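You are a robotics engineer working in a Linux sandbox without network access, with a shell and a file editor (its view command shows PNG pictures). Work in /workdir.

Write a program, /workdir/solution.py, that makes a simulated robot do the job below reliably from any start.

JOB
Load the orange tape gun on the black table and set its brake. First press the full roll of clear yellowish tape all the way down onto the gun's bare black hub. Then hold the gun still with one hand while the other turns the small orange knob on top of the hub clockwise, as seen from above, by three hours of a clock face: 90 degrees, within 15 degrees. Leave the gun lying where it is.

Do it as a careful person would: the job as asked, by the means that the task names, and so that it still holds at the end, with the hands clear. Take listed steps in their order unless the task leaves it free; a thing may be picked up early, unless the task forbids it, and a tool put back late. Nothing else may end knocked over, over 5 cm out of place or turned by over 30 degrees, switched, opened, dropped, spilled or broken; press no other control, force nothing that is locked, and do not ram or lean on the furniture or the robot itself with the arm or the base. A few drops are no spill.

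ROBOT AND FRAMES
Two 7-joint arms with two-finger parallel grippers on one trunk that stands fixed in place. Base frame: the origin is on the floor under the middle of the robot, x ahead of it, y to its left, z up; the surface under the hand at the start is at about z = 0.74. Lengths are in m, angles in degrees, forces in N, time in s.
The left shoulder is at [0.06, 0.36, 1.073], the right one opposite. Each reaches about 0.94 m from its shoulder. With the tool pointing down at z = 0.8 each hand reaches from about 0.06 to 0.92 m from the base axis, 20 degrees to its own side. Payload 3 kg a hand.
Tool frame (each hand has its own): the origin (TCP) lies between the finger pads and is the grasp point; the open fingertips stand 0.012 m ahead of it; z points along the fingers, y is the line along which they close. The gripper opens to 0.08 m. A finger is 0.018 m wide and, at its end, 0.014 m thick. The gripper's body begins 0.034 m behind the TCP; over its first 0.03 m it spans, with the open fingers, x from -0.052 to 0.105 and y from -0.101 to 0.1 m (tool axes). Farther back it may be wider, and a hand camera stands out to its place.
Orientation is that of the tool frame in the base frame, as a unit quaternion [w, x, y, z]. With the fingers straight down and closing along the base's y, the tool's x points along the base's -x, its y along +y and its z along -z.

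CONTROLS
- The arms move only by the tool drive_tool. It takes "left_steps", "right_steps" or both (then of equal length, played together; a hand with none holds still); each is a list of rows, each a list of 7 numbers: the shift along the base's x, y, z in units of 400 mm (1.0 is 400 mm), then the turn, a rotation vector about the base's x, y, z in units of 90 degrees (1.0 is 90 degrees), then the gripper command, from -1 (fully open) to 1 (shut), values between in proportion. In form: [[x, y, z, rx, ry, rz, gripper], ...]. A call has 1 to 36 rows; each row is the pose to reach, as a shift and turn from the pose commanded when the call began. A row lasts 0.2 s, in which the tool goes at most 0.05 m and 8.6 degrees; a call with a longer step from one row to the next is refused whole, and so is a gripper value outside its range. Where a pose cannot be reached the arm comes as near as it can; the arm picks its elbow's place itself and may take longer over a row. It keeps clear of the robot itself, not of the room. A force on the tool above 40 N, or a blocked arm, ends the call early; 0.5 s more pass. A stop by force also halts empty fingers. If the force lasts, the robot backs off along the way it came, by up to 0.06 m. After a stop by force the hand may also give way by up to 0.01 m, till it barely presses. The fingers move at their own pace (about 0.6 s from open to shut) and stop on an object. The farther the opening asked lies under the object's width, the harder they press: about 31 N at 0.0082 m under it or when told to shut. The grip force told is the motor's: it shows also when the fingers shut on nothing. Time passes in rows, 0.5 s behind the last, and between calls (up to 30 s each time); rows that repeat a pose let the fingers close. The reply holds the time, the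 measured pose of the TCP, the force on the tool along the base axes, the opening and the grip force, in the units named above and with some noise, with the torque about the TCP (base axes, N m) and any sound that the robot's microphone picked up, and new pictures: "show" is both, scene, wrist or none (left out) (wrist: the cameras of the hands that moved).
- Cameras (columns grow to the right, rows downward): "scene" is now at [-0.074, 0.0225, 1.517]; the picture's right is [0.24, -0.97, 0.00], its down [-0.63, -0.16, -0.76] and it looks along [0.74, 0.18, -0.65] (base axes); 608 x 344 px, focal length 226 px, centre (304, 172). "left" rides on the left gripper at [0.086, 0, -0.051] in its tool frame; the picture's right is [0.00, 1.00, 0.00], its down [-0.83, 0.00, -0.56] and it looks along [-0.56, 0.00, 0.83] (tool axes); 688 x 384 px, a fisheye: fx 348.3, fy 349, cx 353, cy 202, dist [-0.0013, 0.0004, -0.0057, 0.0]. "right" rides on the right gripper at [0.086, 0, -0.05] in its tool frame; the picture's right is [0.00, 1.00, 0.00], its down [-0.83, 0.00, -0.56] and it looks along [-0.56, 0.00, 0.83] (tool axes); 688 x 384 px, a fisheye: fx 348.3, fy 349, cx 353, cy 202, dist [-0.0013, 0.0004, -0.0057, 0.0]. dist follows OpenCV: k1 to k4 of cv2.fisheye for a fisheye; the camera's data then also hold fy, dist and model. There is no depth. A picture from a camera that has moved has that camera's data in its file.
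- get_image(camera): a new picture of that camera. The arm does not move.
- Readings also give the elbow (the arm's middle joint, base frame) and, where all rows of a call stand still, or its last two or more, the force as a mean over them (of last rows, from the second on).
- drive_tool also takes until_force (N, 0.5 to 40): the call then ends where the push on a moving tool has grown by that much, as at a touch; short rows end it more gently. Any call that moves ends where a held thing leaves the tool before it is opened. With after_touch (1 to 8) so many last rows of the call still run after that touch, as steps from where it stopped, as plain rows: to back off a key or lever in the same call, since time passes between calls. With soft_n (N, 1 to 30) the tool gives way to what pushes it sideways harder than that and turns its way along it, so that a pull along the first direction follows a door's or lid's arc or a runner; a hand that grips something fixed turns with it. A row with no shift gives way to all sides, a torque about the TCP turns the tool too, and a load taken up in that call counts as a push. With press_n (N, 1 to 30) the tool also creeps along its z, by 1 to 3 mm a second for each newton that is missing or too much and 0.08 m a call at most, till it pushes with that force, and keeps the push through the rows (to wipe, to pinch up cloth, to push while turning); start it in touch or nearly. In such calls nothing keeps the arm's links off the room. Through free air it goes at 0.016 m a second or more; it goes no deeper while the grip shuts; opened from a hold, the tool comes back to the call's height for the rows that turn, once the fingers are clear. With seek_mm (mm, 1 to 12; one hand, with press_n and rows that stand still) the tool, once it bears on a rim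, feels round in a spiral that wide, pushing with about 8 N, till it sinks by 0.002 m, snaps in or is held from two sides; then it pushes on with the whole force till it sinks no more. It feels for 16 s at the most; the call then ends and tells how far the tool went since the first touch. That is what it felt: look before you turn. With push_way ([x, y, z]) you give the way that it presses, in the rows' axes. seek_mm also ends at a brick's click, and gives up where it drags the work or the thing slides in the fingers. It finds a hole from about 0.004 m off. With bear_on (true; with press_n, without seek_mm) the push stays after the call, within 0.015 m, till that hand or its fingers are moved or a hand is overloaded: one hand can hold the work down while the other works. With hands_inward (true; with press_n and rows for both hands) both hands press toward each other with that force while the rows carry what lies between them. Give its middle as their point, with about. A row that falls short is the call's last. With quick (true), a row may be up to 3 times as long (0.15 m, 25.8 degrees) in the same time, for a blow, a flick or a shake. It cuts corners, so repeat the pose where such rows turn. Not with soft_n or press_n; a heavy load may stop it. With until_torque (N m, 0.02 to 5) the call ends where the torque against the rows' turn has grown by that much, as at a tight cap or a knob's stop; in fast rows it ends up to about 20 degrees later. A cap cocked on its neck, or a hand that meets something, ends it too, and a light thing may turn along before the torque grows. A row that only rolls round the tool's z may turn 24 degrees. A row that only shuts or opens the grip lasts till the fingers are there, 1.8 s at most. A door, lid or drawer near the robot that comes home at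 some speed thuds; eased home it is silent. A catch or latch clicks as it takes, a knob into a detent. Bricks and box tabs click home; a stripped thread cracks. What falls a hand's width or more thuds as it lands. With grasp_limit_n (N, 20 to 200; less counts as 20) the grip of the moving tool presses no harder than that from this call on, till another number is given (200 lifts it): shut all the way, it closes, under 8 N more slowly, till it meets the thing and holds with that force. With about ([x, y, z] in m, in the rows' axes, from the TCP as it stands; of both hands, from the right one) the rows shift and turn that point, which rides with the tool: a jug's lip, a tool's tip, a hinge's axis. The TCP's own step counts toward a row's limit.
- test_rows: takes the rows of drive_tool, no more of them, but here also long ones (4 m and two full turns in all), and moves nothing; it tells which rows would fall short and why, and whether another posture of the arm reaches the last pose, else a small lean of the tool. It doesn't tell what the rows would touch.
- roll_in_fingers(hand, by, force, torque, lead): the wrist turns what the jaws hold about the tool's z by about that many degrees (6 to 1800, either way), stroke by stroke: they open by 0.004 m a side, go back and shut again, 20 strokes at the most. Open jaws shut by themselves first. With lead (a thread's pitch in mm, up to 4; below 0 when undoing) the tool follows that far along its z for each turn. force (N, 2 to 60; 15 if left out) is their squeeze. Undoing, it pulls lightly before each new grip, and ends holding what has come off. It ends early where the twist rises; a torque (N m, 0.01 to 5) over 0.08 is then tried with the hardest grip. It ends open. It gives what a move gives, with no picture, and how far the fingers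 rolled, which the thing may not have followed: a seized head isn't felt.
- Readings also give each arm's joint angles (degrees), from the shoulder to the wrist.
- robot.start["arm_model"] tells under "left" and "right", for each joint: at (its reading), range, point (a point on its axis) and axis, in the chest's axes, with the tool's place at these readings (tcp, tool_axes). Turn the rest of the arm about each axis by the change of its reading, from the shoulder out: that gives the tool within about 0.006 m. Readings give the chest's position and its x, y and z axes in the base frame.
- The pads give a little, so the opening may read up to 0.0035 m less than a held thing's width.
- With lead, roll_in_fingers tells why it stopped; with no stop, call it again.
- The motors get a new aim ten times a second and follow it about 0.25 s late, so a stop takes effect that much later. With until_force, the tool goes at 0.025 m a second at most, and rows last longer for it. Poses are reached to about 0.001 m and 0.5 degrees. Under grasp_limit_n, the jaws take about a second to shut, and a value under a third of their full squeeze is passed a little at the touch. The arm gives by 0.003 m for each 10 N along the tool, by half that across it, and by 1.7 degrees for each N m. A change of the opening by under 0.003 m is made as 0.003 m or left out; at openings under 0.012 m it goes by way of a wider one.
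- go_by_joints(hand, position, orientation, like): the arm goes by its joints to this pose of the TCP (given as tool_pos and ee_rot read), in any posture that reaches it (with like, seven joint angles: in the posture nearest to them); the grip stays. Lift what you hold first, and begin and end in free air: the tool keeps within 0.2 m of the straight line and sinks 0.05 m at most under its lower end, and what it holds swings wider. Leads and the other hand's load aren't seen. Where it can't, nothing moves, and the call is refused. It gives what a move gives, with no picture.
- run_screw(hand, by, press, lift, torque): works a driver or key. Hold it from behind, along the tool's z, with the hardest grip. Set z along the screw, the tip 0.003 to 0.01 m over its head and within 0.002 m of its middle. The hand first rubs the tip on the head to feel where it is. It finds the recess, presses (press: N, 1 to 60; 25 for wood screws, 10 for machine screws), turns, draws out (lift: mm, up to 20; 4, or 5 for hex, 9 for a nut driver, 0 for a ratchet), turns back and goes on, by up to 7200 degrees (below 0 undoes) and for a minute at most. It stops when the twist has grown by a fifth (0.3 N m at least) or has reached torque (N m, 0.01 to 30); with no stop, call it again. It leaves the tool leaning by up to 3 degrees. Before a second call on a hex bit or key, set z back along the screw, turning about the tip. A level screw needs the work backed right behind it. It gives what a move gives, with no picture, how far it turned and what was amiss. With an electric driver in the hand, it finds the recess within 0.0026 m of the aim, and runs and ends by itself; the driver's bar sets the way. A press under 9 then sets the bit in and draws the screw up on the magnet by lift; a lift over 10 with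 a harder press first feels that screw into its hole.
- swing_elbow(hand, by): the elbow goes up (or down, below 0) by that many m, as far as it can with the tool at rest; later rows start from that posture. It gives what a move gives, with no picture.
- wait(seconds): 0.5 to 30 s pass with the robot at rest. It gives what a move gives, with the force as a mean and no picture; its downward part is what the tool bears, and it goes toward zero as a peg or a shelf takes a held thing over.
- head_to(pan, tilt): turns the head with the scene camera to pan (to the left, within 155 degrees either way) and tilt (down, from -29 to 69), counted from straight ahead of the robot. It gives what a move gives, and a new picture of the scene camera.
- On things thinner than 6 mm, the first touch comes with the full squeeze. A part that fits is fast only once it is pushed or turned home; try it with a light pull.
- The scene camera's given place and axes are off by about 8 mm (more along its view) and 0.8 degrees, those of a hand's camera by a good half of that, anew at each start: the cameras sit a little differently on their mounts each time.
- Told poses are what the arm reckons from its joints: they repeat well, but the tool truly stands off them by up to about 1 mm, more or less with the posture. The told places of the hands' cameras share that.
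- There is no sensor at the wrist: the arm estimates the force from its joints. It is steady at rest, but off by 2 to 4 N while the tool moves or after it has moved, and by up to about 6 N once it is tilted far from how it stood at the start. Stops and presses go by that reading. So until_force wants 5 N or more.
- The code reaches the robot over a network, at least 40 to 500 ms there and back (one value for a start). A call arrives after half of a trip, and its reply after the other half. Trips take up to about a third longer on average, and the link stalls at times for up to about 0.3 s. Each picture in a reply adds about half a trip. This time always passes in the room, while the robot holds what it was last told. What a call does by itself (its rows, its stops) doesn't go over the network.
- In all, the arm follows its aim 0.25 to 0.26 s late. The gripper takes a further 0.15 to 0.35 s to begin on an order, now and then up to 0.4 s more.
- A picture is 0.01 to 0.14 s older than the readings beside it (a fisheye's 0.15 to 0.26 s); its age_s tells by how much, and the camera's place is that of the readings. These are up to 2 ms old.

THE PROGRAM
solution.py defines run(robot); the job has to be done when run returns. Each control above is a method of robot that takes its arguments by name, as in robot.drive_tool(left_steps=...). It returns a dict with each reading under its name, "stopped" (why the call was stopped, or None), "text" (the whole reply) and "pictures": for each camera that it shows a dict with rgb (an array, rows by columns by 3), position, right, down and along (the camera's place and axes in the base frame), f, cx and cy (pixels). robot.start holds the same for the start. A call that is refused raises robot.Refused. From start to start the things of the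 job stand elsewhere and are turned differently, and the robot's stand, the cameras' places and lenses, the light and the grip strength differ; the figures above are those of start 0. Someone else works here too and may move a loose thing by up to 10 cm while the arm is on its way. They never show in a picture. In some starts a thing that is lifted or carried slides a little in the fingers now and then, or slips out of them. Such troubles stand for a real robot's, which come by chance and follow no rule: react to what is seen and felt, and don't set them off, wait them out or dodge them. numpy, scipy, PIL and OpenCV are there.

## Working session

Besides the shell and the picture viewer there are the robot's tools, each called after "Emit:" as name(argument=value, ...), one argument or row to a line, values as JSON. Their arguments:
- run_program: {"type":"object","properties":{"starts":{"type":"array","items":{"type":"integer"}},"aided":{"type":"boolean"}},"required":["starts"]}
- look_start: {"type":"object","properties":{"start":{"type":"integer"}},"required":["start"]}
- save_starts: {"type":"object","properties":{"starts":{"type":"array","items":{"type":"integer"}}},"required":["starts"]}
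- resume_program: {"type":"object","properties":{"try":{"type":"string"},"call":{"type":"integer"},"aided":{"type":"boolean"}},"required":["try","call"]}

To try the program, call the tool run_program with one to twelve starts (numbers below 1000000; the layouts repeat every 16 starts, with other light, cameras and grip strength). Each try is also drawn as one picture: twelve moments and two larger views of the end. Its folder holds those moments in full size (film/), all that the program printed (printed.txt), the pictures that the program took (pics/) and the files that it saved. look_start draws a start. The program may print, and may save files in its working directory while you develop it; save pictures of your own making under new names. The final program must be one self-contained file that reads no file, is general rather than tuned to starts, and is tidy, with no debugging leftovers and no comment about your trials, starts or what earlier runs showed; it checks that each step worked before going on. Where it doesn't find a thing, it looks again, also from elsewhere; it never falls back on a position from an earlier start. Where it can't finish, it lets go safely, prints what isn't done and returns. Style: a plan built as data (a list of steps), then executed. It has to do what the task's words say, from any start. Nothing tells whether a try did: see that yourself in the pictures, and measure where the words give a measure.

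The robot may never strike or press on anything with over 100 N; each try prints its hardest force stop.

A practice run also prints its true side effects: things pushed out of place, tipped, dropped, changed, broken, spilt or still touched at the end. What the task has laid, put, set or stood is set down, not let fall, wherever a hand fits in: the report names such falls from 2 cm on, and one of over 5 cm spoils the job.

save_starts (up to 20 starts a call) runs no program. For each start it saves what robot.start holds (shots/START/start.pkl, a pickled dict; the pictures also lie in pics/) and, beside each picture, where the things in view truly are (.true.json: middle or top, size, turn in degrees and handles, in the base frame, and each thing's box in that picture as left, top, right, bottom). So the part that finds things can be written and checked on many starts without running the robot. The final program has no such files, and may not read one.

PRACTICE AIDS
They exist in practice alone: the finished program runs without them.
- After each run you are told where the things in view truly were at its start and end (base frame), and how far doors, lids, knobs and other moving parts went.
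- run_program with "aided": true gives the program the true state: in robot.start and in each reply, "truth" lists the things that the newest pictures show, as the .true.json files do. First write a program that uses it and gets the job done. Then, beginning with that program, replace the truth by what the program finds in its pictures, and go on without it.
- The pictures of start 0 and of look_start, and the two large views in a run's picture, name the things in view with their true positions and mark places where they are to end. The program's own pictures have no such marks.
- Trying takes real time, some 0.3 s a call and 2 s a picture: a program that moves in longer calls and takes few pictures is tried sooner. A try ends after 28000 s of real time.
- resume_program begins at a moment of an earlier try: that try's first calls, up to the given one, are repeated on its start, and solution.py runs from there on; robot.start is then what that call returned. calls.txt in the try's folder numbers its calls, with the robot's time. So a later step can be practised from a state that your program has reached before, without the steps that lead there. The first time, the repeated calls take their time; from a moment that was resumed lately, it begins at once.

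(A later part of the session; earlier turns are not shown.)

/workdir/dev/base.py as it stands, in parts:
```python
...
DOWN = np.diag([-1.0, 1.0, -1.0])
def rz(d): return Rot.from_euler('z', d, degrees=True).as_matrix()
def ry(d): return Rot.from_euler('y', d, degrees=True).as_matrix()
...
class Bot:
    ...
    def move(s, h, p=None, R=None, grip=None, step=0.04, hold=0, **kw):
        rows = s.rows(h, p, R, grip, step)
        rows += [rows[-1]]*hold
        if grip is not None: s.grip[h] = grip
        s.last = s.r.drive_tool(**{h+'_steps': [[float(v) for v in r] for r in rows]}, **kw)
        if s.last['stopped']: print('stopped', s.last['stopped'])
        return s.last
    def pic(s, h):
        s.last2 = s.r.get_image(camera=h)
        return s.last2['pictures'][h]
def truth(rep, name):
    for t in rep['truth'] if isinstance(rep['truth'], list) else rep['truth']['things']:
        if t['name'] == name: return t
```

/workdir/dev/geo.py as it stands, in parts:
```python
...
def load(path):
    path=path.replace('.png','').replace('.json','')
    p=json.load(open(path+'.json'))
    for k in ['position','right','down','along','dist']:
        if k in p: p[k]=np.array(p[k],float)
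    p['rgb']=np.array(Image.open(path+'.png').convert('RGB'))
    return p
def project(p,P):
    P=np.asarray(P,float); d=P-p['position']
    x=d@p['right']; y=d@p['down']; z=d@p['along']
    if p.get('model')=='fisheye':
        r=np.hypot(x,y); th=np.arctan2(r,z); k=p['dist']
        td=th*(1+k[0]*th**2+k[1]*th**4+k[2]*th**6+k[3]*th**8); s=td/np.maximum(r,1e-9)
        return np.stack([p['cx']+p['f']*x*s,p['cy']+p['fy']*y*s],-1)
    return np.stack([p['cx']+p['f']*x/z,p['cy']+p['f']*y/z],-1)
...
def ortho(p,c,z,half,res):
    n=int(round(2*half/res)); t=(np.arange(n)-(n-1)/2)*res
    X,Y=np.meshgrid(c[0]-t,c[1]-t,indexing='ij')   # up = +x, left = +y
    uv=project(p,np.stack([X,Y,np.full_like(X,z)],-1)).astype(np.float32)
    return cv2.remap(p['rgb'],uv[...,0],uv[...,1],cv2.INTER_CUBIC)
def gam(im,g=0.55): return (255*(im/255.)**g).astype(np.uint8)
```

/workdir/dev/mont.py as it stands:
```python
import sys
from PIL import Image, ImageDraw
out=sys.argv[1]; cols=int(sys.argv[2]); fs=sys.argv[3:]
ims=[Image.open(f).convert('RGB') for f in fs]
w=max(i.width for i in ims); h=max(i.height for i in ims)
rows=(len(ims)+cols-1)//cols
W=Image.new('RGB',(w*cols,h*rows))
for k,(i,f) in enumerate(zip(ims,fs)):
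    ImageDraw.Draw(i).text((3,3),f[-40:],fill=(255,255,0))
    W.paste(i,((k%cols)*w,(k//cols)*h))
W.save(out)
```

View /workdir/dev/a.png

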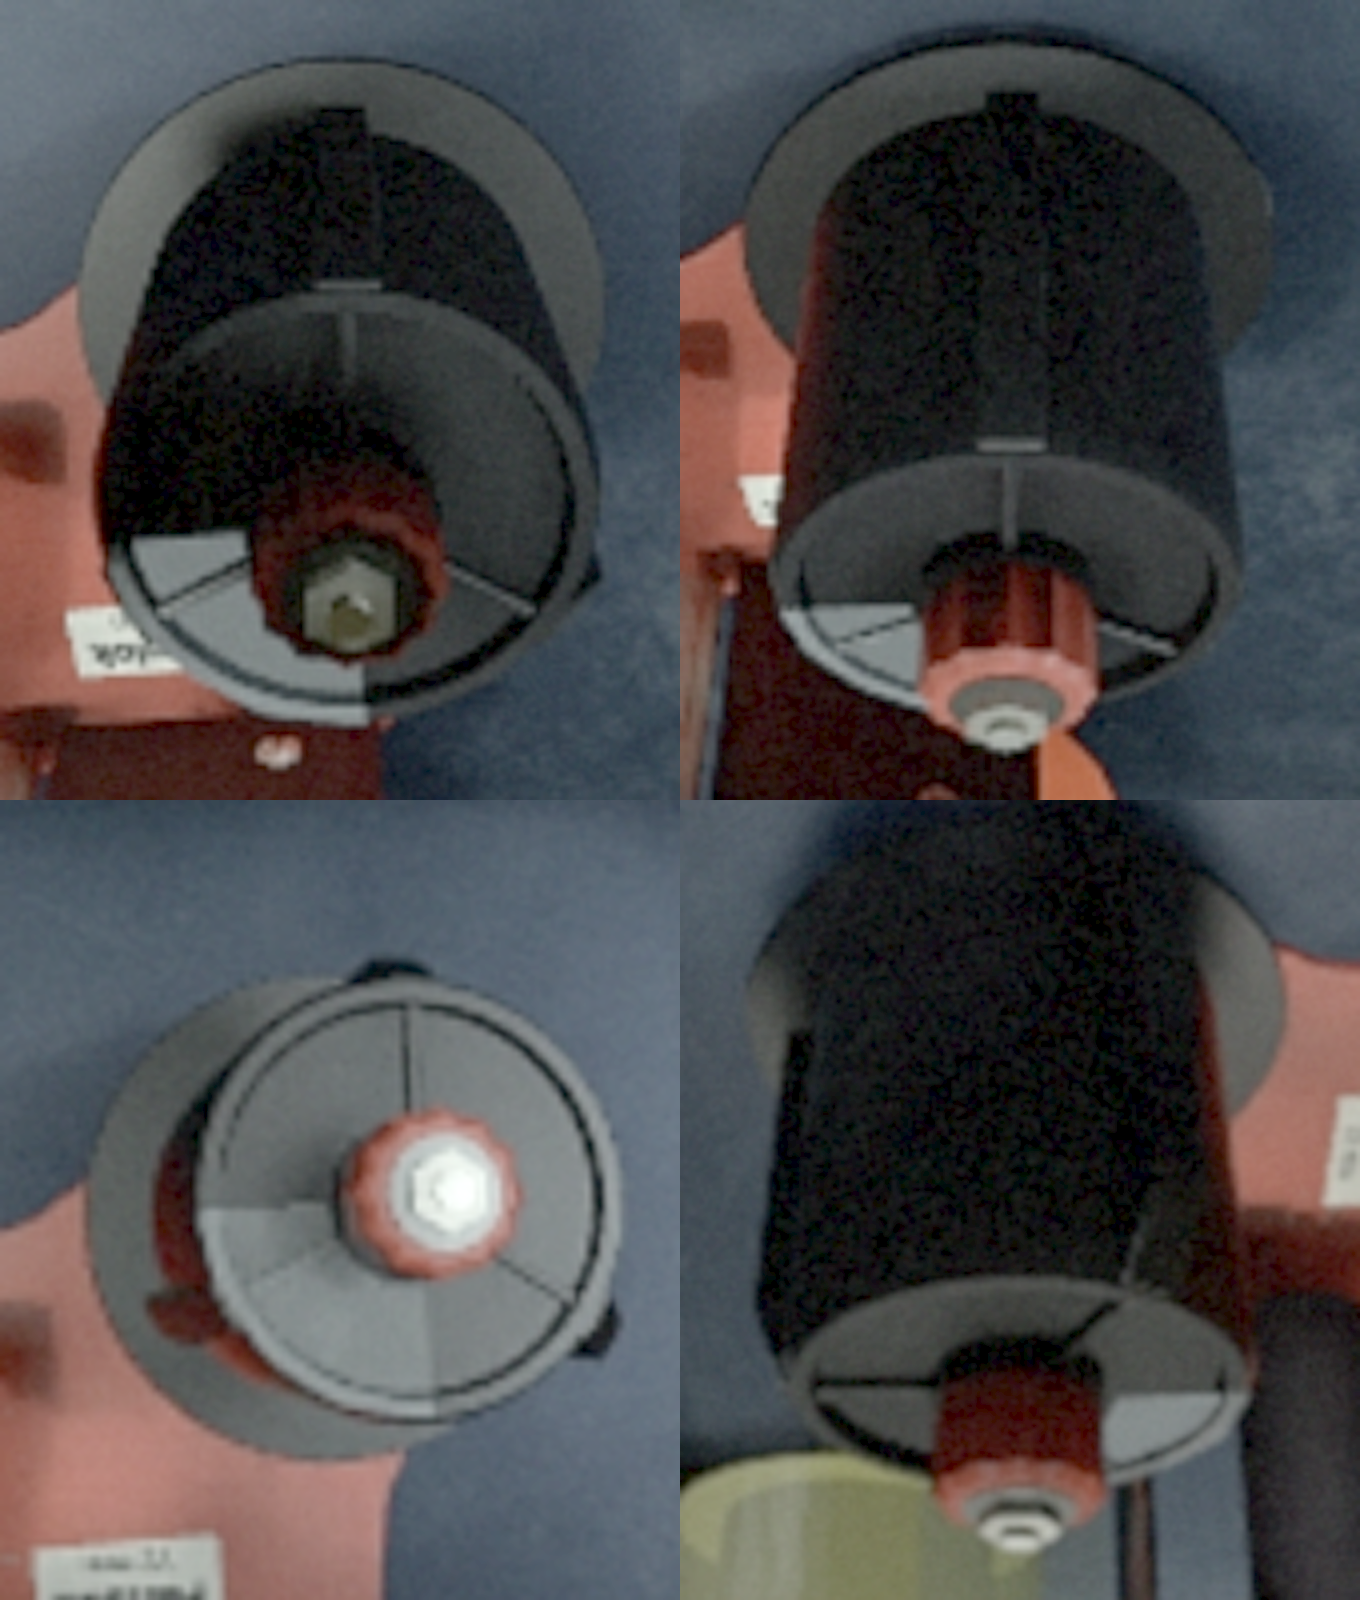

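```bash
cd /workdir; python3 - <<'E'
import sys; sys.path.insert(0,'dev')
from geo import *
d='runs/002_start1/pics/'
hub=np.array([0.597,0.072])
rows=[]
for z in [0.746,0.798,0.823]:
    r=[]
    for n in ['010_right','017_right','022_left']:
        im=gam(ortho(load(d+n),hub+[0.09,-0.03],z,0.16,0.0005)).copy()
        for k in range(-8,30,2):
            y=int(round(319.5-(hub[0]+k*0.01-hub[0]-0.09)/0.0005)); cv2.line(im,(0,y),(640,y),(0,255,0) if k==0 else (90,120,90),1); cv2.putText(im,str(k),(2,y),0,0.4,(255,255,0))
        for k in range(-20,14,2):
            x=int(round(319.5-(k*0.01+0.03)/0.0005)); cv2.line(im,(x,0),(x,640),(0,255,0) if k==0 else (90,120,90),1); cv2.putText(im,str(k),(x,10),0,0.4,(255,255,0))
        r.append(im)
    rows.append(np.hstack(r))
Image.fromarray(np.vstack(rows)).save('dev/a.png')
E
```

```text
(no output)
```

View /workdir/dev/a.png

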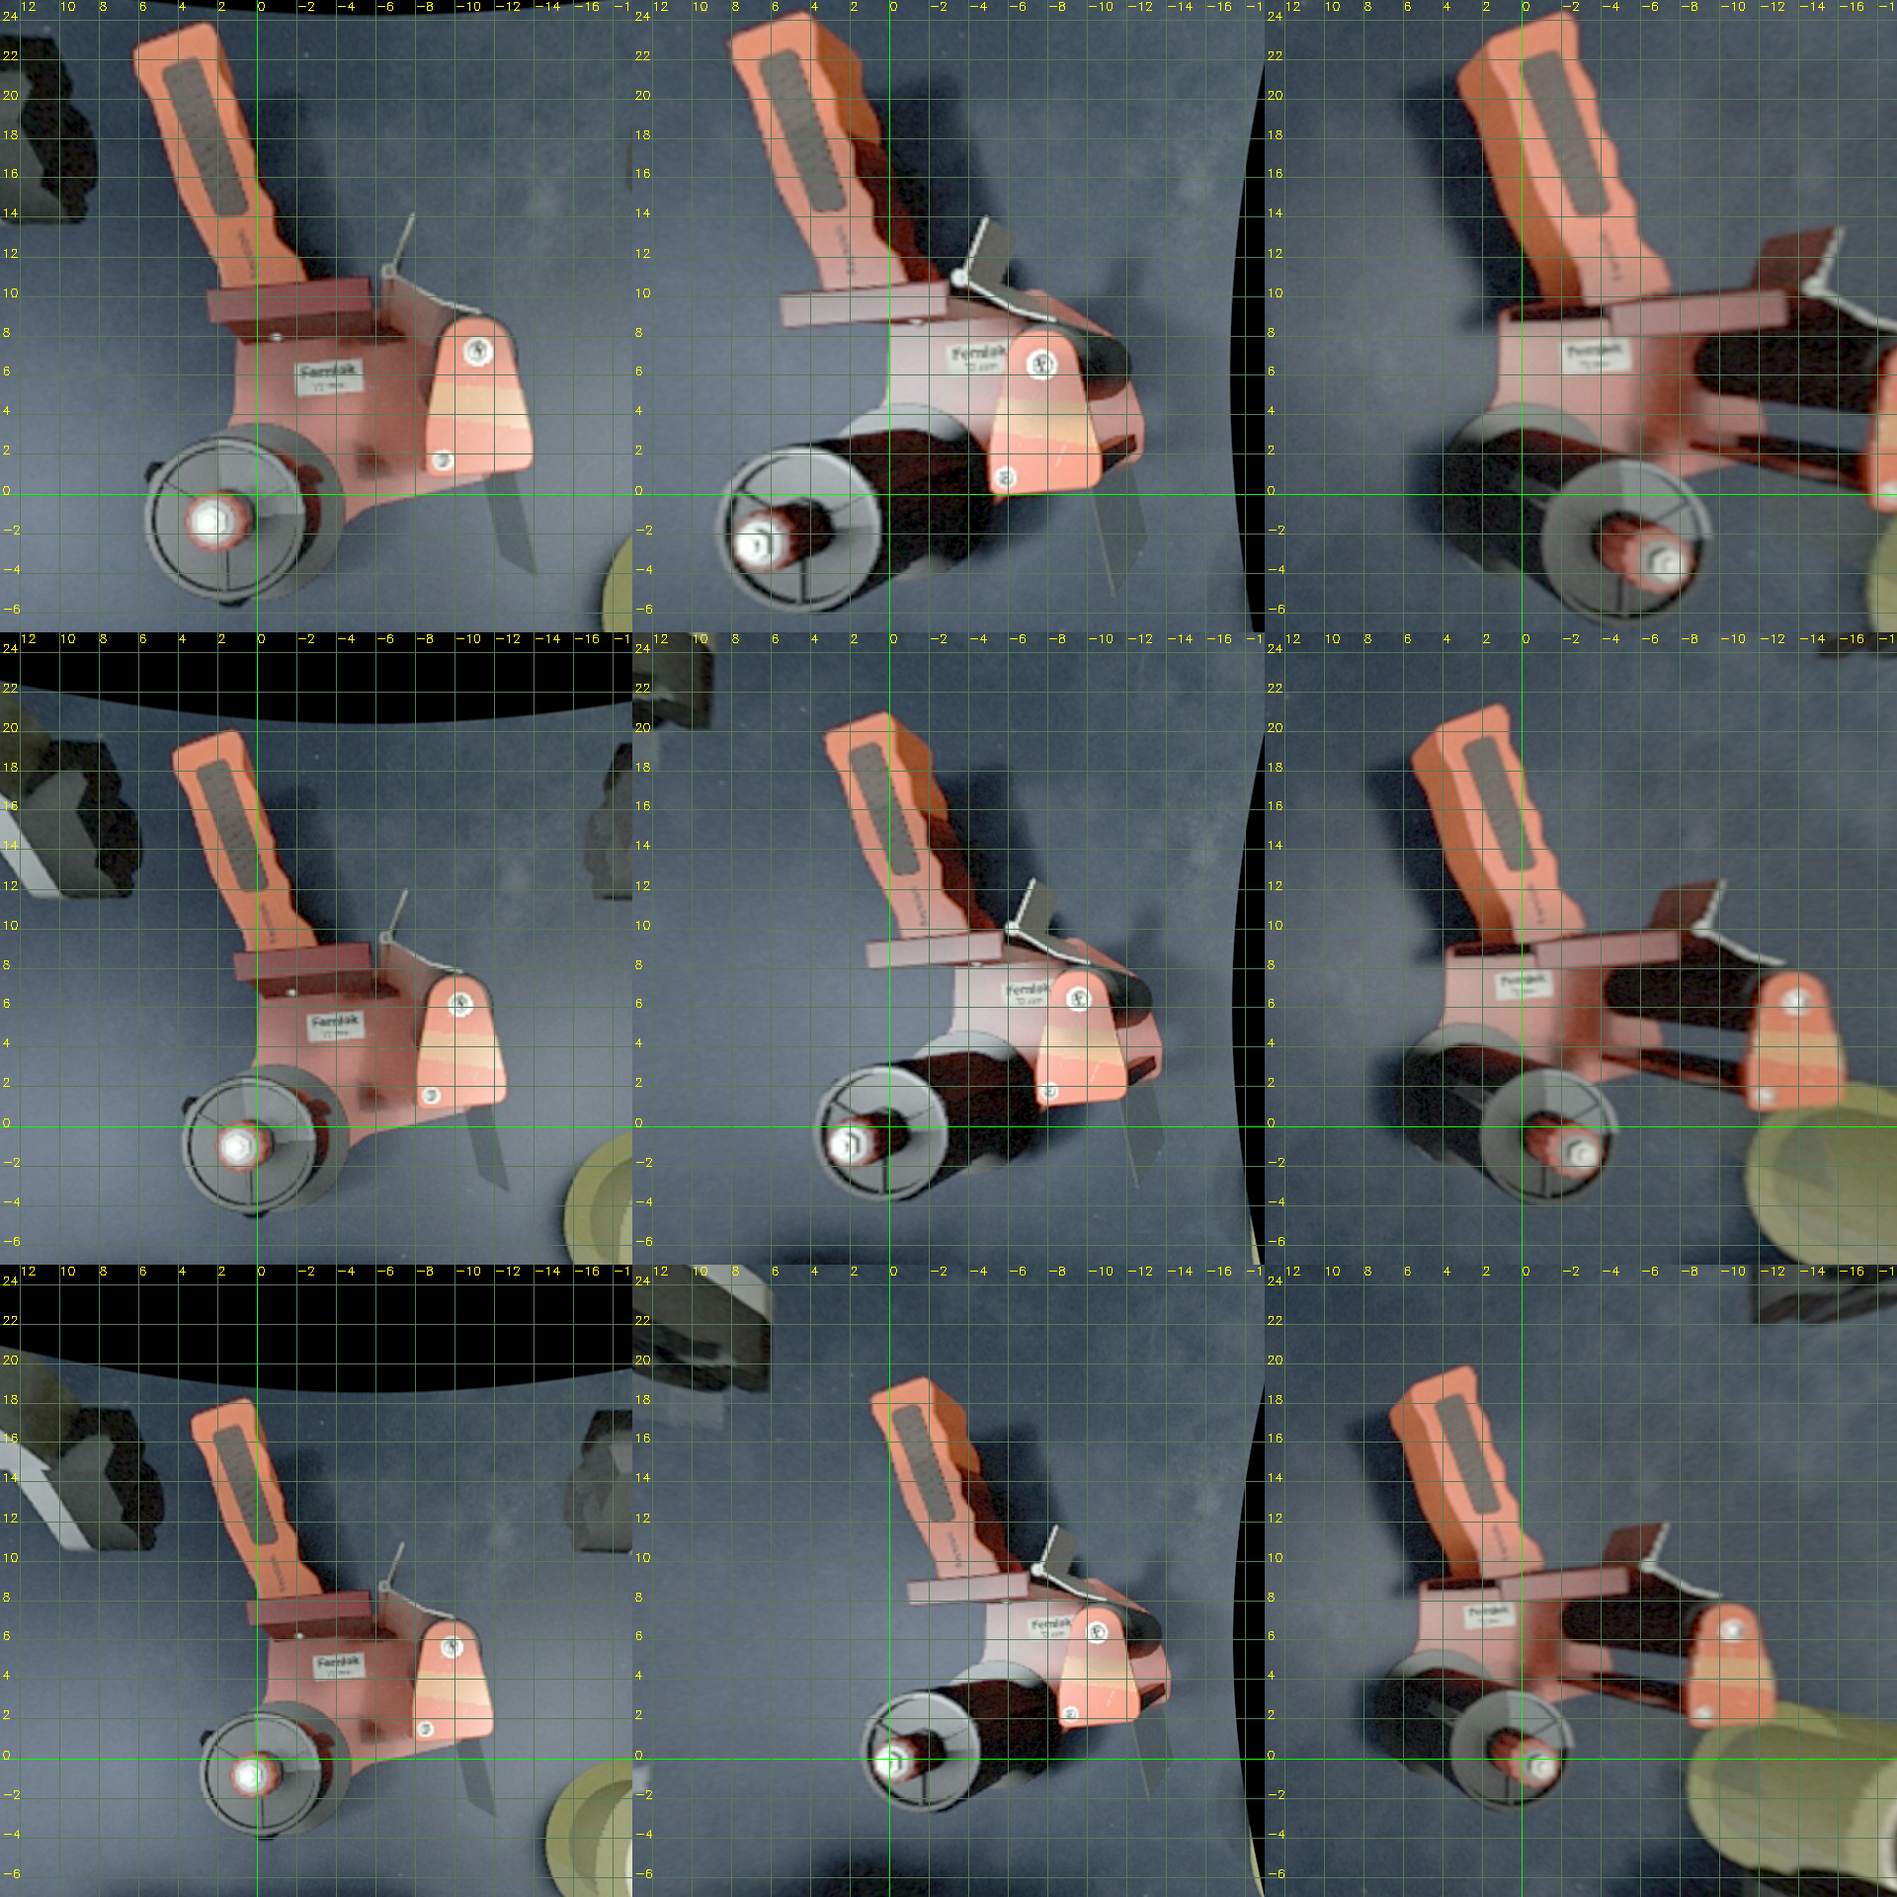

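```bash
cd /workdir; cat dev/base.py > solution.py; cat >> solution.py <<'E'
def mv(b,h,p,R,**k):
    while len(b.rows(h,p,R))>34:
        rows=b.rows(h,p,R)[:30]
        b.last=b.r.drive_tool(**{h+'_steps':[[float(v) for v in r] for r in rows]})
    return b.move(h,p,R,hold=1,**k)
def look_at(b, h, target, dist, yaw, elev, tilt=None):
    R = rz(yaw) @ ry((34 - elev) if tilt is None else tilt) @ DOWN
    along = rz(yaw) @ np.array([math.sin(math.radians(elev)),0,-math.cos(math.radians(elev))]); cam = np.array(target) - along*dist
    p = cam - R @ np.array([0.086, 0, -0.05])
    mv(b,h,p,R)
    print(h, yaw, elev, p.round(3), b.last[h+'_tool_pos'], b.last[h+'_joint angles'])
    return b.pic(h)
def run(robot):
    b = Bot(robot)
    hub = np.array(truth(robot.start, 'orange gun brake knob')['centre'])
    roll = np.array(truth(robot.start, 'clear tape roll')['centre'])+[0,0,0.036]
    b.move('left', [0.45, 0.45, 1.15])
    for yaw,d,e in [(0,0.25,22),(-70,0.17,22),(0,0.17,22),(70,0.17,22),(140,0.17,22)]:
        look_at(b,'right',roll,d,yaw,e,0)
    for yaw,d,e in [(140,0.17,22),(70,0.17,22),(0,0.17,22),(-50,0.17,22)]:
        look_at(b,'right',hub,d,yaw,e,0)
    ch=hub+[0.045,-0.10,-0.01]
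    for yaw,d,e in [(0,0.15,10),(0,0.15,55),(60,0.15,60),(90,0.16,68),(130,0.16,60),(170,0.16,30)]:
        look_at(b,'right',ch,d,yaw,e)
    # the hands look at each other
    mv(b,'right',[0.5,-0.2,1.05],rz(90)@DOWN)
    for yaw in [-90,0]:
        mv(b,'left',[0.5,0.08,1.05],rz(yaw)@DOWN)
        mv(b,'right',[0.5,-0.17,1.06],rz(90)@ry(-45)@DOWN)
        b.pic('right'); print(b.last['text'])
    b.move('left',grip=0.5,hold=3); b.pic('right')
    mv(b,'left',[0.5,0.08,1.05],rz(-90)@DOWN); b.pic('right'); print(b.last['text'])
    mv(b,'left',[0.5,0.08,1.05],rz(90)@DOWN,grip=-1); b.pic('right'); print(b.last['text'])
    b.r.get_image(camera='scene')
E
```

```text
(no output)
```

Emit:
run_program(
  starts=[1],
  aided=true,
)

```text
start 1: the program ran to its end; ended at 67 s after 45 calls; force stops 0; side effects: none; picture: runs/003_start1/film.png
truly, at the start (base frame, m): clear tape roll middle [0.547, -0.162, 0.776], turned 98.0 degrees; orange tape gun hub top [0.597, 0.072, 0.746], turned -90.0 degrees; orange tape gun middle [0.687, 0.034, 0.782], turned -90.0 degrees; orange gun brake knob middle [0.597, 0.072, 0.823], turned to 0.0 degrees (shut 0.0, open 180.0); third clear tape length middle [0.497, -0.135, 0.776], turned to 0.0 degrees (shut 0.0, open 140.0); second clear tape length middle [0.51, -0.118, 0.776], turned to -0.0 degrees (shut 0.0, open 140.0); first clear tape length middle [0.529, -0.108, 0.776], turned to -0.0 degrees (shut 0.0, open 140.0); orange gun wiper middle [0.596, -0.047, 0.782], turned to 0.0 degrees (shut -20.0, open 50.0); orange gun roller middle [0.661, -0.026, 0.782], turned to -0.0 degrees (shut 0.0, open 360.0); orange gun hub spring middle [0.615, 0.103, 0.778], slid to -0.0 (shut 0.0, open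 0.004); orange gun tape guide middle [0.688, -0.008, 0.786], turned to -0.2 degrees (shut 0.0, open 38.0); orange gun hub middle [0.597, 0.071, 0.777], turned to -0.0 degrees (shut 0.0, open 360.0)
truly, at the end (base frame, m): clear tape roll middle [0.547, -0.162, 0.776], turned 98.0 degrees; orange tape gun hub top [0.597, 0.072, 0.746], turned -90.0 degrees; orange tape gun middle [0.687, 0.034, 0.782], turned -90.0 degrees; orange gun brake knob middle [0.597, 0.072, 0.823], turned to 0.0 degrees (shut 0.0, open 180.0); fifth clear tape length middle [0.491, -0.176, 0.776], turned to -0.0 degrees (shut 0.0, open 140.0); sixth clear tape length middle [0.5, -0.196, 0.776], turned to 0.0 degrees (shut 0.0, open 140.0); third clear tape length middle [0.497, -0.135, 0.776], turned to 0.0 degrees (shut 0.0, open 140.0); second clear tape length middle [0.51, -0.118, 0.776], turned to -0.0 degrees (shut 0.0, open 140.0); orange gun hub middle [0.597, 0.071, 0.777], turned to -0.0 degrees (shut 0.0, open 360.0); first clear tape length middle [0.529, -0.108, 0.776], turned to -0.0 degrees (shut 0.0, open 140.0); orange gun hub spring middle [0.615, 0.103, 0.778], slid to -0.0 (shut 0.0, open 0.004); orange gun wiper middle [0.596, -0.047, 0.782], turned to 0.0 degrees (shut -20.0, open 50.0); orange gun roller middle [0.661, -0.026, 0.782], turned to -0.0 degrees (shut 0.0, open 360.0); orange gun tape guide middle [0.688, -0.008, 0.786], turned to -0.2 degrees (shut 0.0, open 38.0)
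truly, parts that move: orange gun brake knob turns from 0 (shut) to 180 (open) degrees: 0 at the start, 0 to 0 on the way, 0 at the end; third clear tape length turns from 0 (shut) to 140 (open) degrees: 0 at the start, 0 to 0 on the way, 0 at the end; second clear tape length turns from 0 (shut) to 140 (open) degrees: -0 at the start, -0 to -0 on the way, -0 at the end; first clear tape length turns from 0 (shut) to 140 (open) degrees: -0 at the start, -0 to -0 on the way, -0 at the end; orange gun wiper turns from -20 (shut) to 50 (open) degrees: 0 at the start, 0 to 0 on the way, 0 at the end; orange gun roller turns from 0 (shut) to 360 (open) degrees: -0 at the start, -0 to -0 on the way, -0 at the end; orange gun hub spring slides from 0 (shut) to 4 (open) mm: -0 at the start, -0 to -0 on the way, -0 at the end; orange gun tape guide turns from 0 (shut) to 38 (open) degrees: -0.2 at the start, -0.2 to -0.2 on the way, -0.2 at the end
 1.0731]
chest axes: [[1.0, -0.0001, 0.0], [0.0001, 1.0, 0.0], [0.0, 0.0, 1.0]]
head pan, tilt: [-13.9, 51.0]
time: 52.6
left_tool_pos: [0.4994, 0.0815, 1.0504]
left_ee_rot: [0.001, 0.0, 1.0, -0.001]
left_wrist_force: [-2.3, -1.2, 1.0]
left_moment: [0.09, -0.22, 0.0]
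left_width: 0.08
left_grip_force: 0.1
left_joint angles: [22.3, -3.5, 9.9, 125.9, 0.8, 57.5, 31.8]
left_elbow: [0.1121, 0.3229, 1.393]
right_tool_pos: [0.4998, -0.1705, 1.06]
right_ee_rot: [0.272, -0.651, 0.654, 0.272]
right_wrist_force: [0.1, 1.1, -0.2]
right_moment: [-0.1, -0.13, -0.01]
right_width: 0.08
right_grip_force: 0.0
right_joint angles: [-90.2, 52.4, 105.1, 144.7, -11.2, 37.8, -65.9]
right_elbow: [0.1389, -0.597, 1.2831]
right joints allow a turn about the tool's z of: [220.0, -170.0]
chest position: [-0.0001, 0.0, 1.0731]
chest axes: [[1.0, 0.0, 0.0], [0.0, 1.0, 0.0], [0.0, 0.0, 1.0]]
head pan, tilt: [-13.9, 51.0]
time: 58.2
left_tool_pos: [0.4999, 0.0794, 1.0502]
left_ee_rot: [0.001, 0.708, 0.706, 0.0]
left_wrist_force: [-0.8, 0.7, 1.5]
left_moment: [-0.07, -0.11, 0.28]
left_width: 0.0198
left_grip_force: 0.1
left_joint angles: [24.2, -3.2, 8.3, 125.6, 0.6, 57.4, -58.0]
left_elbow: [0.113, 0.323, 1.3929]
right_tool_pos: [0.4998, -0.1706, 1.06]
right_ee_rot: [0.272, -0.651, 0.654, 0.272]
right_wrist_force: [0.1, 1.0, -0.3]
right_moment: [-0.1, -0.11, -0.02]
right_width: 0.08
right_grip_force: 0.0
right_joint angles: [-90.2, 52.4, 105.1, 144.7, -11.2, 37.8, -65.9]
right_elbow: [0.1389, -0.597, 1.2831]
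left joints allow a turn about the tool's z of: [150.0, -170.0]
chest position: [-0.0001, 0.0, 1.0731]
chest axes: [[1.0, 0.0, 0.0], [0.0, 1.0, 0.0], [0.0, 0.0, 1.0]]
head pan, tilt: [-13.9, 51.0]
time: 66.3
left_tool_pos: [0.5002, 0.0802, 1.0495]
left_ee_rot: [0.002, 0.707, -0.707, 0.004]
left_wrist_force: [-0.4, 1.0, 1.8]
left_moment: [-0.17, -0.07, 0.02]
left_width: 0.08
left_grip_force: 0.0
left_joint angles: [131.6, -67.5, -75.0, 120.4, -63.2, 90.2, -194.7]
left_elbow: [0.308, 0.519, 1.2139]
right_tool_pos: [0.4998, -0.1706, 1.06]
right_ee_rot: [0.272, -0.651, 0.654, 0.272]
right_wrist_force: [0.8, 0.8, -0.3]
right_moment: [-0.05, -0.08, 0.18]
right_width: 0.08
right_grip_force: 0.0
right_joint angles: [-90.2, 52.4, 105.0, 144.7, -11.2, 37.8, -65.9]
right_elbow: [0.1391, -0.5981, 1.2832]
left joints allow a turn about the tool's z of: [20.0, -350.0]
chest position: [-0.0001, 0.0, 1.0731]
chest axes: [[1.0, 0.0, 0.0], [0.0, 1.0, 0.0], [0.0, 0.0, 1.0]]
head pan, tilt: [-13.9, 51.0]
```

```bash
cd /workdir; ls runs/003_start1/pics/*.png | grep -v 000_ | xargs -n1 basename | tr '\n' ' '; head -16 runs/003_start1/printed.txt; python3 dev/mont.py dev/a.png 3 $(ls runs/003_start1/pics/*.png | grep -v 000_ | tail -n +7)
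```

```text
003_right.png 006_right.png 008_right.png 011_right.png 013_right.png 016_right.png 018_right.png 021_right.png 023_right.png 025_right.png 028_right.png 030_right.png 032_right.png 035_right.png 037_right.png 043_right.png 047_right.png 049_right.png 052_right.png 055_right.png 056_scene.png right 0 22 [ 0.539 -0.162  0.994] [0.5392, -0.162, 0.9938] [13.4, 0.5, 9.0, 130.2, -0.2, 49.3, 22.5]
right -70 22 [ 0.555 -0.183  0.92 ] [0.5549, -0.1826, 0.9195] [14.9, 9.1, 4.8, 131.7, -1.0, 39.4, 90.4]
right 0 22 [ 0.569 -0.162  0.92 ] [0.5693, -0.1629, 0.9197] [9.5, 12.2, 11.7, 127.6, -3.8, 40.5, 23.7]
right 70 22 [ 0.555 -0.141  0.92 ] [0.5545, -0.1407, 0.9193] [3.8, 12.0, 20.1, 128.5, -6.4, 40.5, -41.6]
right 140 22 [ 0.53  -0.148  0.92 ] [0.5303, -0.1475, 0.9194] [-3.4, 8.7, 27.6, 133.5, -6.8, 39.0, -110.5]
right 140 22 [0.58  0.086 0.931] [0.5795, 0.0864, 0.9308] [17.8, 35.3, 27.5, 93.5, -18.8, 55.7, -88.4]
right 70 22 [0.605 0.093 0.931] [0.6045, 0.0928, 0.9309] [27.9, 37.3, 14.9, 86.7, -10.6, 57.3, -24.5]
right 0 22 [0.619 0.072 0.931] [0.6193, 0.0721, 0.9309] [35.4, 36.0, 2.8, 87.4, -1.6, 56.5, 38.8]
right -50 22 [0.611 0.055 0.931] [0.6111, 0.0551, 0.9308] [41.7, 33.2, -5.7, 92.2, 4.0, 55.0, 84.2]
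right 0 10 [ 0.674 -0.028  0.88 ] [0.6752, -0.0284, 0.8795] [22.4, 55.5, 5.3, 59.0, 5.9, 87.0, 24.9]
right 0 55 [ 0.617 -0.028  0.883] [0.6163, -0.0274, 0.8829] [42.0, 26.7, -11.3, 118.0, -19.8, 19.1, 50.4]
right 60 60 [ 0.627 -0.055  0.881] [0.6277, -0.0553, 0.8813] [-13.1, 33.5, 38.9, 121.4, -14.5, 12.0, -28.9]
right 90 68 [ 0.642 -0.077  0.88 ] [0.6414, -0.0773, 0.8796] [-34.8, 50.9, 58.6, 114.5, -17.7, 27.5, -65.8]
right 130 60 [ 0.667 -0.058  0.886] [0.6669, -0.058, 0.8856] [-22.3, 59.5, 58.3, 87.4, -25.1, 64.1, -94.6]
right 170 30 [ 0.64  -0.028  0.896] [0.64, -0.0272, 0.8961] [-15.7, 47.4, 55.2, 99.4, -49.9, 56.4, -111.3]
time: 47.6
```

View /workdir/dev/a.png

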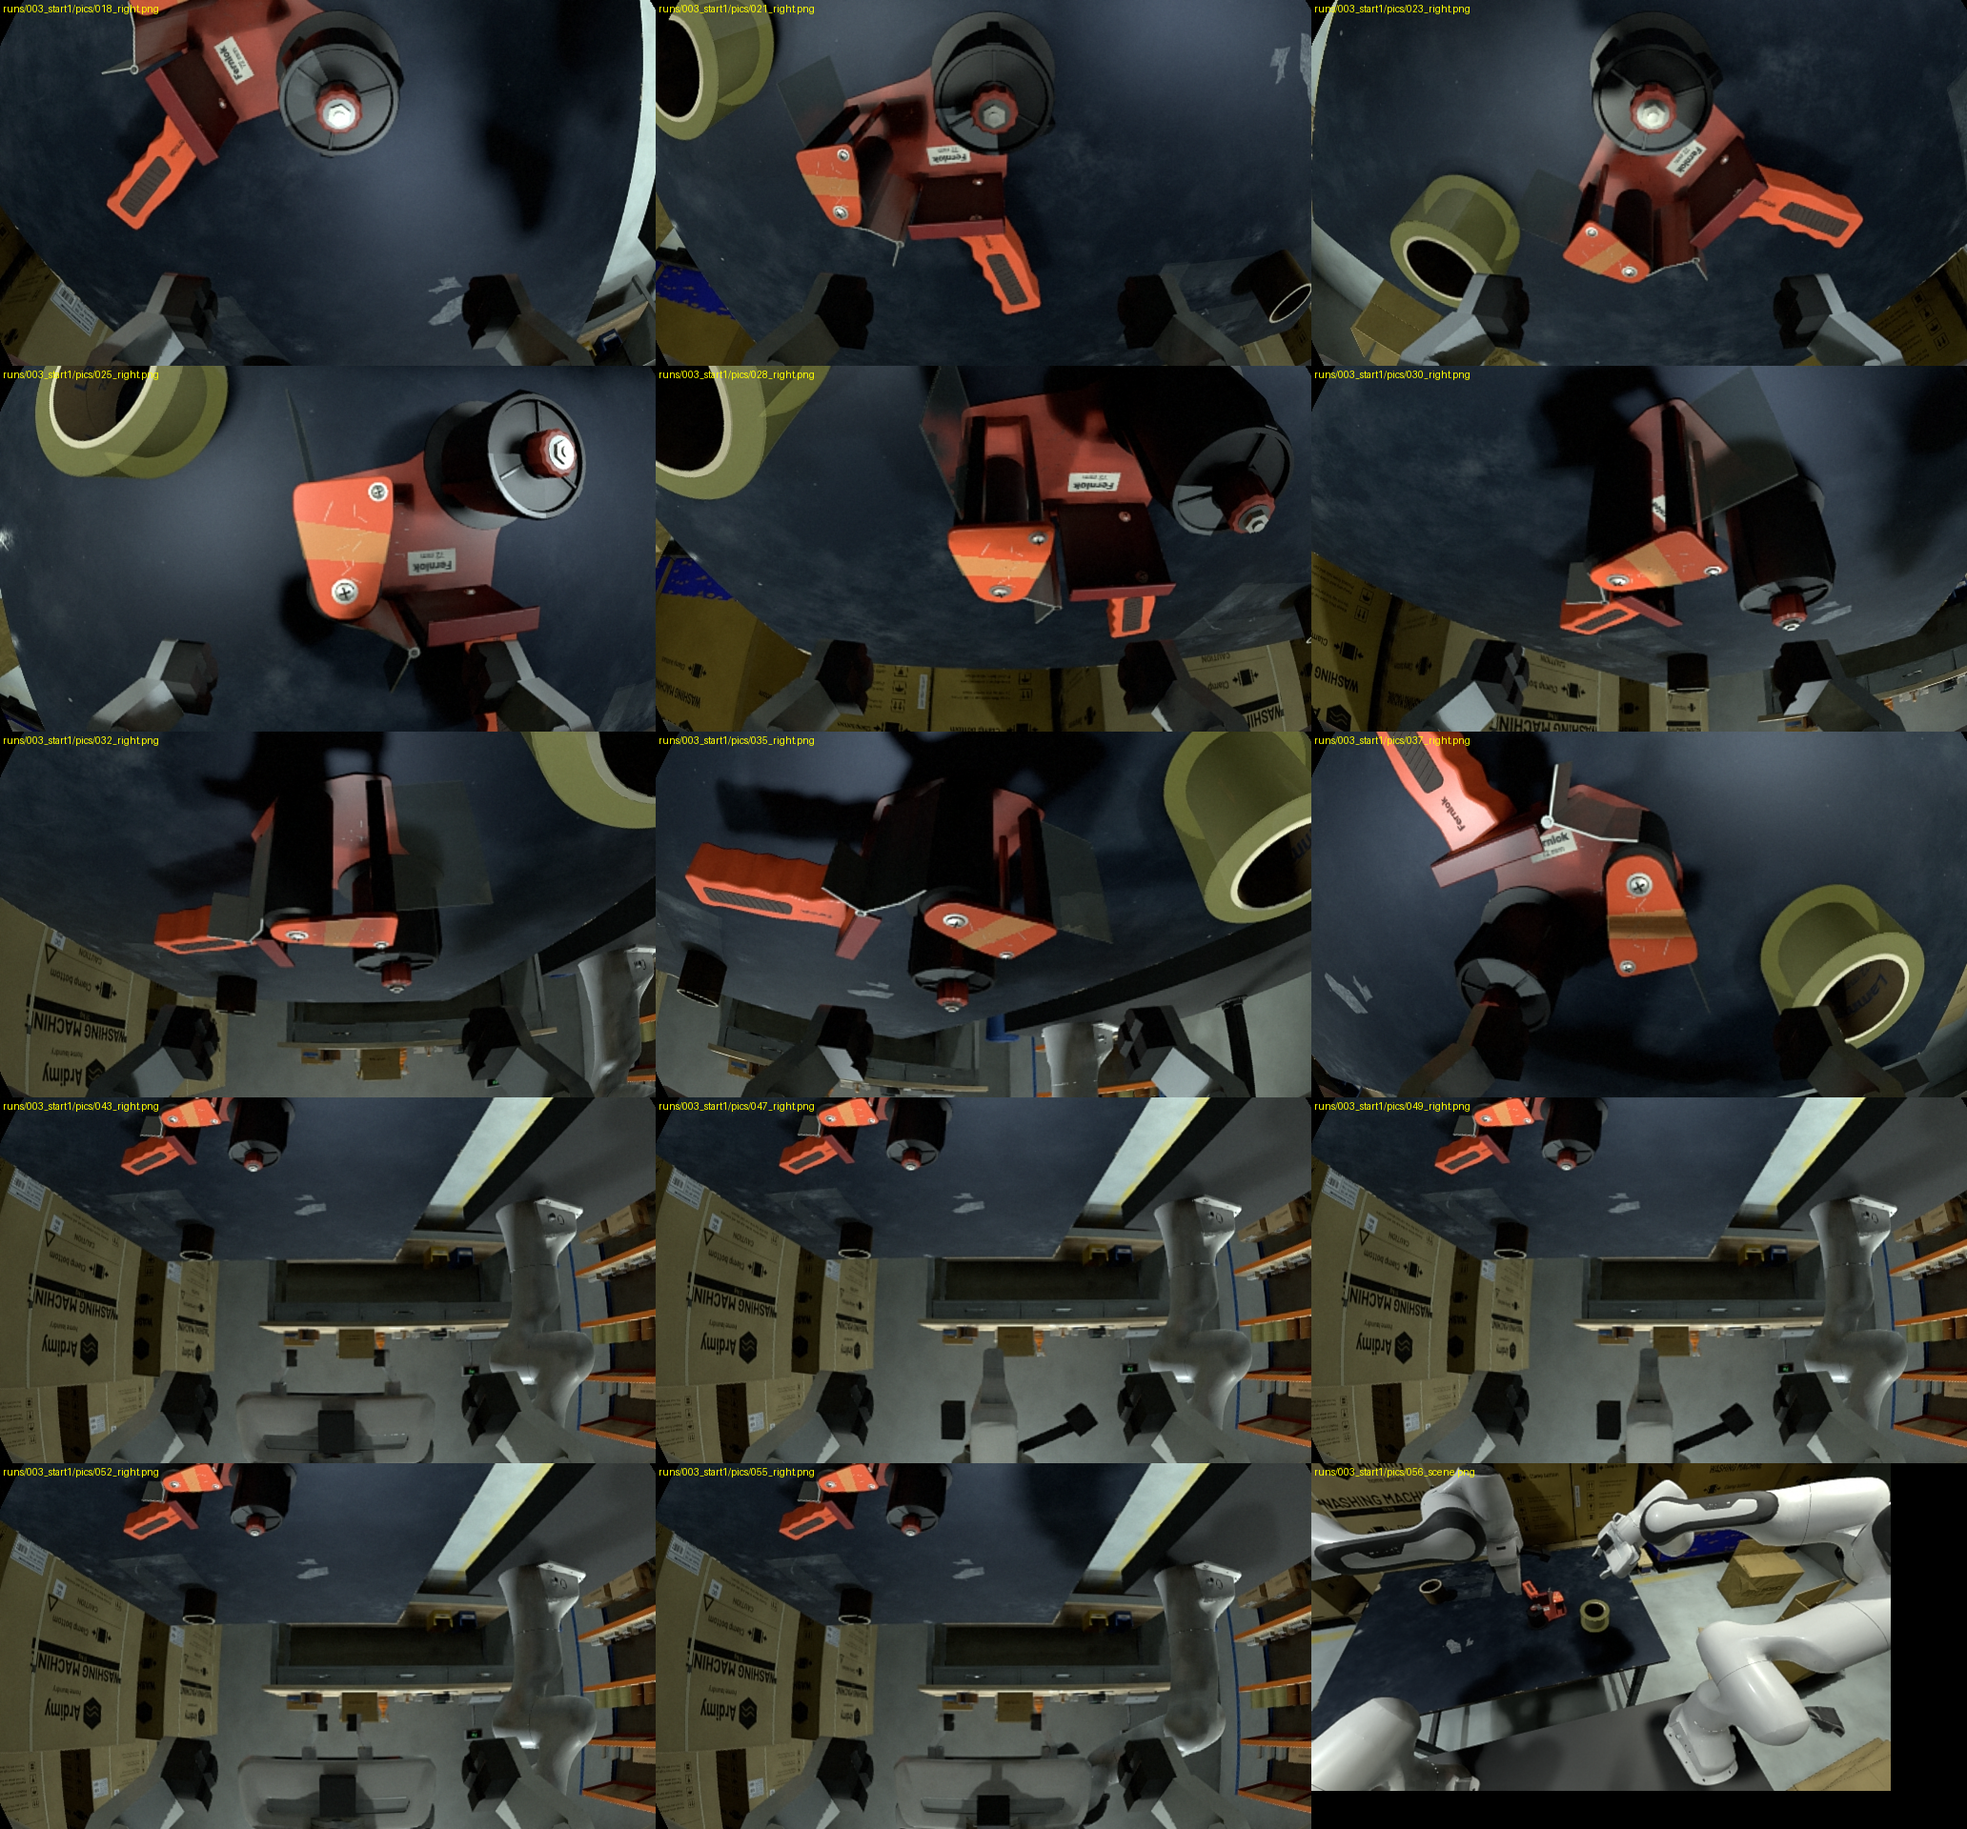

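```bash
cd /workdir; python3 - <<'E'
import sys; sys.path.insert(0,'dev')
from geo import *
d='runs/003_start1/pics/'
def plane(p,o,u,v,hu,hv,res):
    a=(np.arange(int(2*hu/res))*res-hu); b=(np.arange(int(2*hv/res))*res-hv)
    B,A=np.meshgrid(b,a,indexing='ij')
    P=np.array(o)+A[...,None]*np.array(u)+B[...,None]*np.array(v)
    uv=project(p,P).astype(np.float32)
    im=gam(cv2.remap(p['rgb'],uv[...,0],uv[...,1],cv2.INTER_CUBIC),0.6).copy()
    for k in range(-int(hu*100),int(hu*100)+1):
        x=int((k*0.01+hu)/res); cv2.line(im,(x,0),(x,im.shape[0]),(0,255,0) if k==0 else (130,150,130),1); cv2.putText(im,str(k),(x,10),0,0.35,(255,255,0))
    for k in range(-int(hv*100),int(hv*100)+1):
        y=int((k*0.01+hv)/res); cv2.line(im,(0,y),(im.shape[1],y),(0,255,0) if k==0 else (130,150,130),1); cv2.putText(im,str(k),(0,y),0,0.35,(255,255,0))
    return im
a=plane(load(d+'043_right'),[0.5,0.08,1.08],[-1,0,0],[0,0,1],0.12,0.06,0.0003)
b=plane(load(d+'047_right'),[0.5,0.04,1.08],[-1,0,0],[0,0,1],0.12,0.06,0.0003)
def crop(n,x,y,w,h,s):
    im=load(d+n)['rgb'][y:y+h,x:x+w]
    return gam(cv2.resize(im,None,fx=s,fy=s,interpolation=cv2.INTER_CUBIC))
c=np.hstack([crop('032_right',200,110,267,160,3)[:,:800],crop('035_right',180,90,267,160,3)[:,:800]])
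Image.fromarray(np.vstack([np.hstack([a,b]),c])).save('dev/a.png')
E
```

```text
(no output)
```

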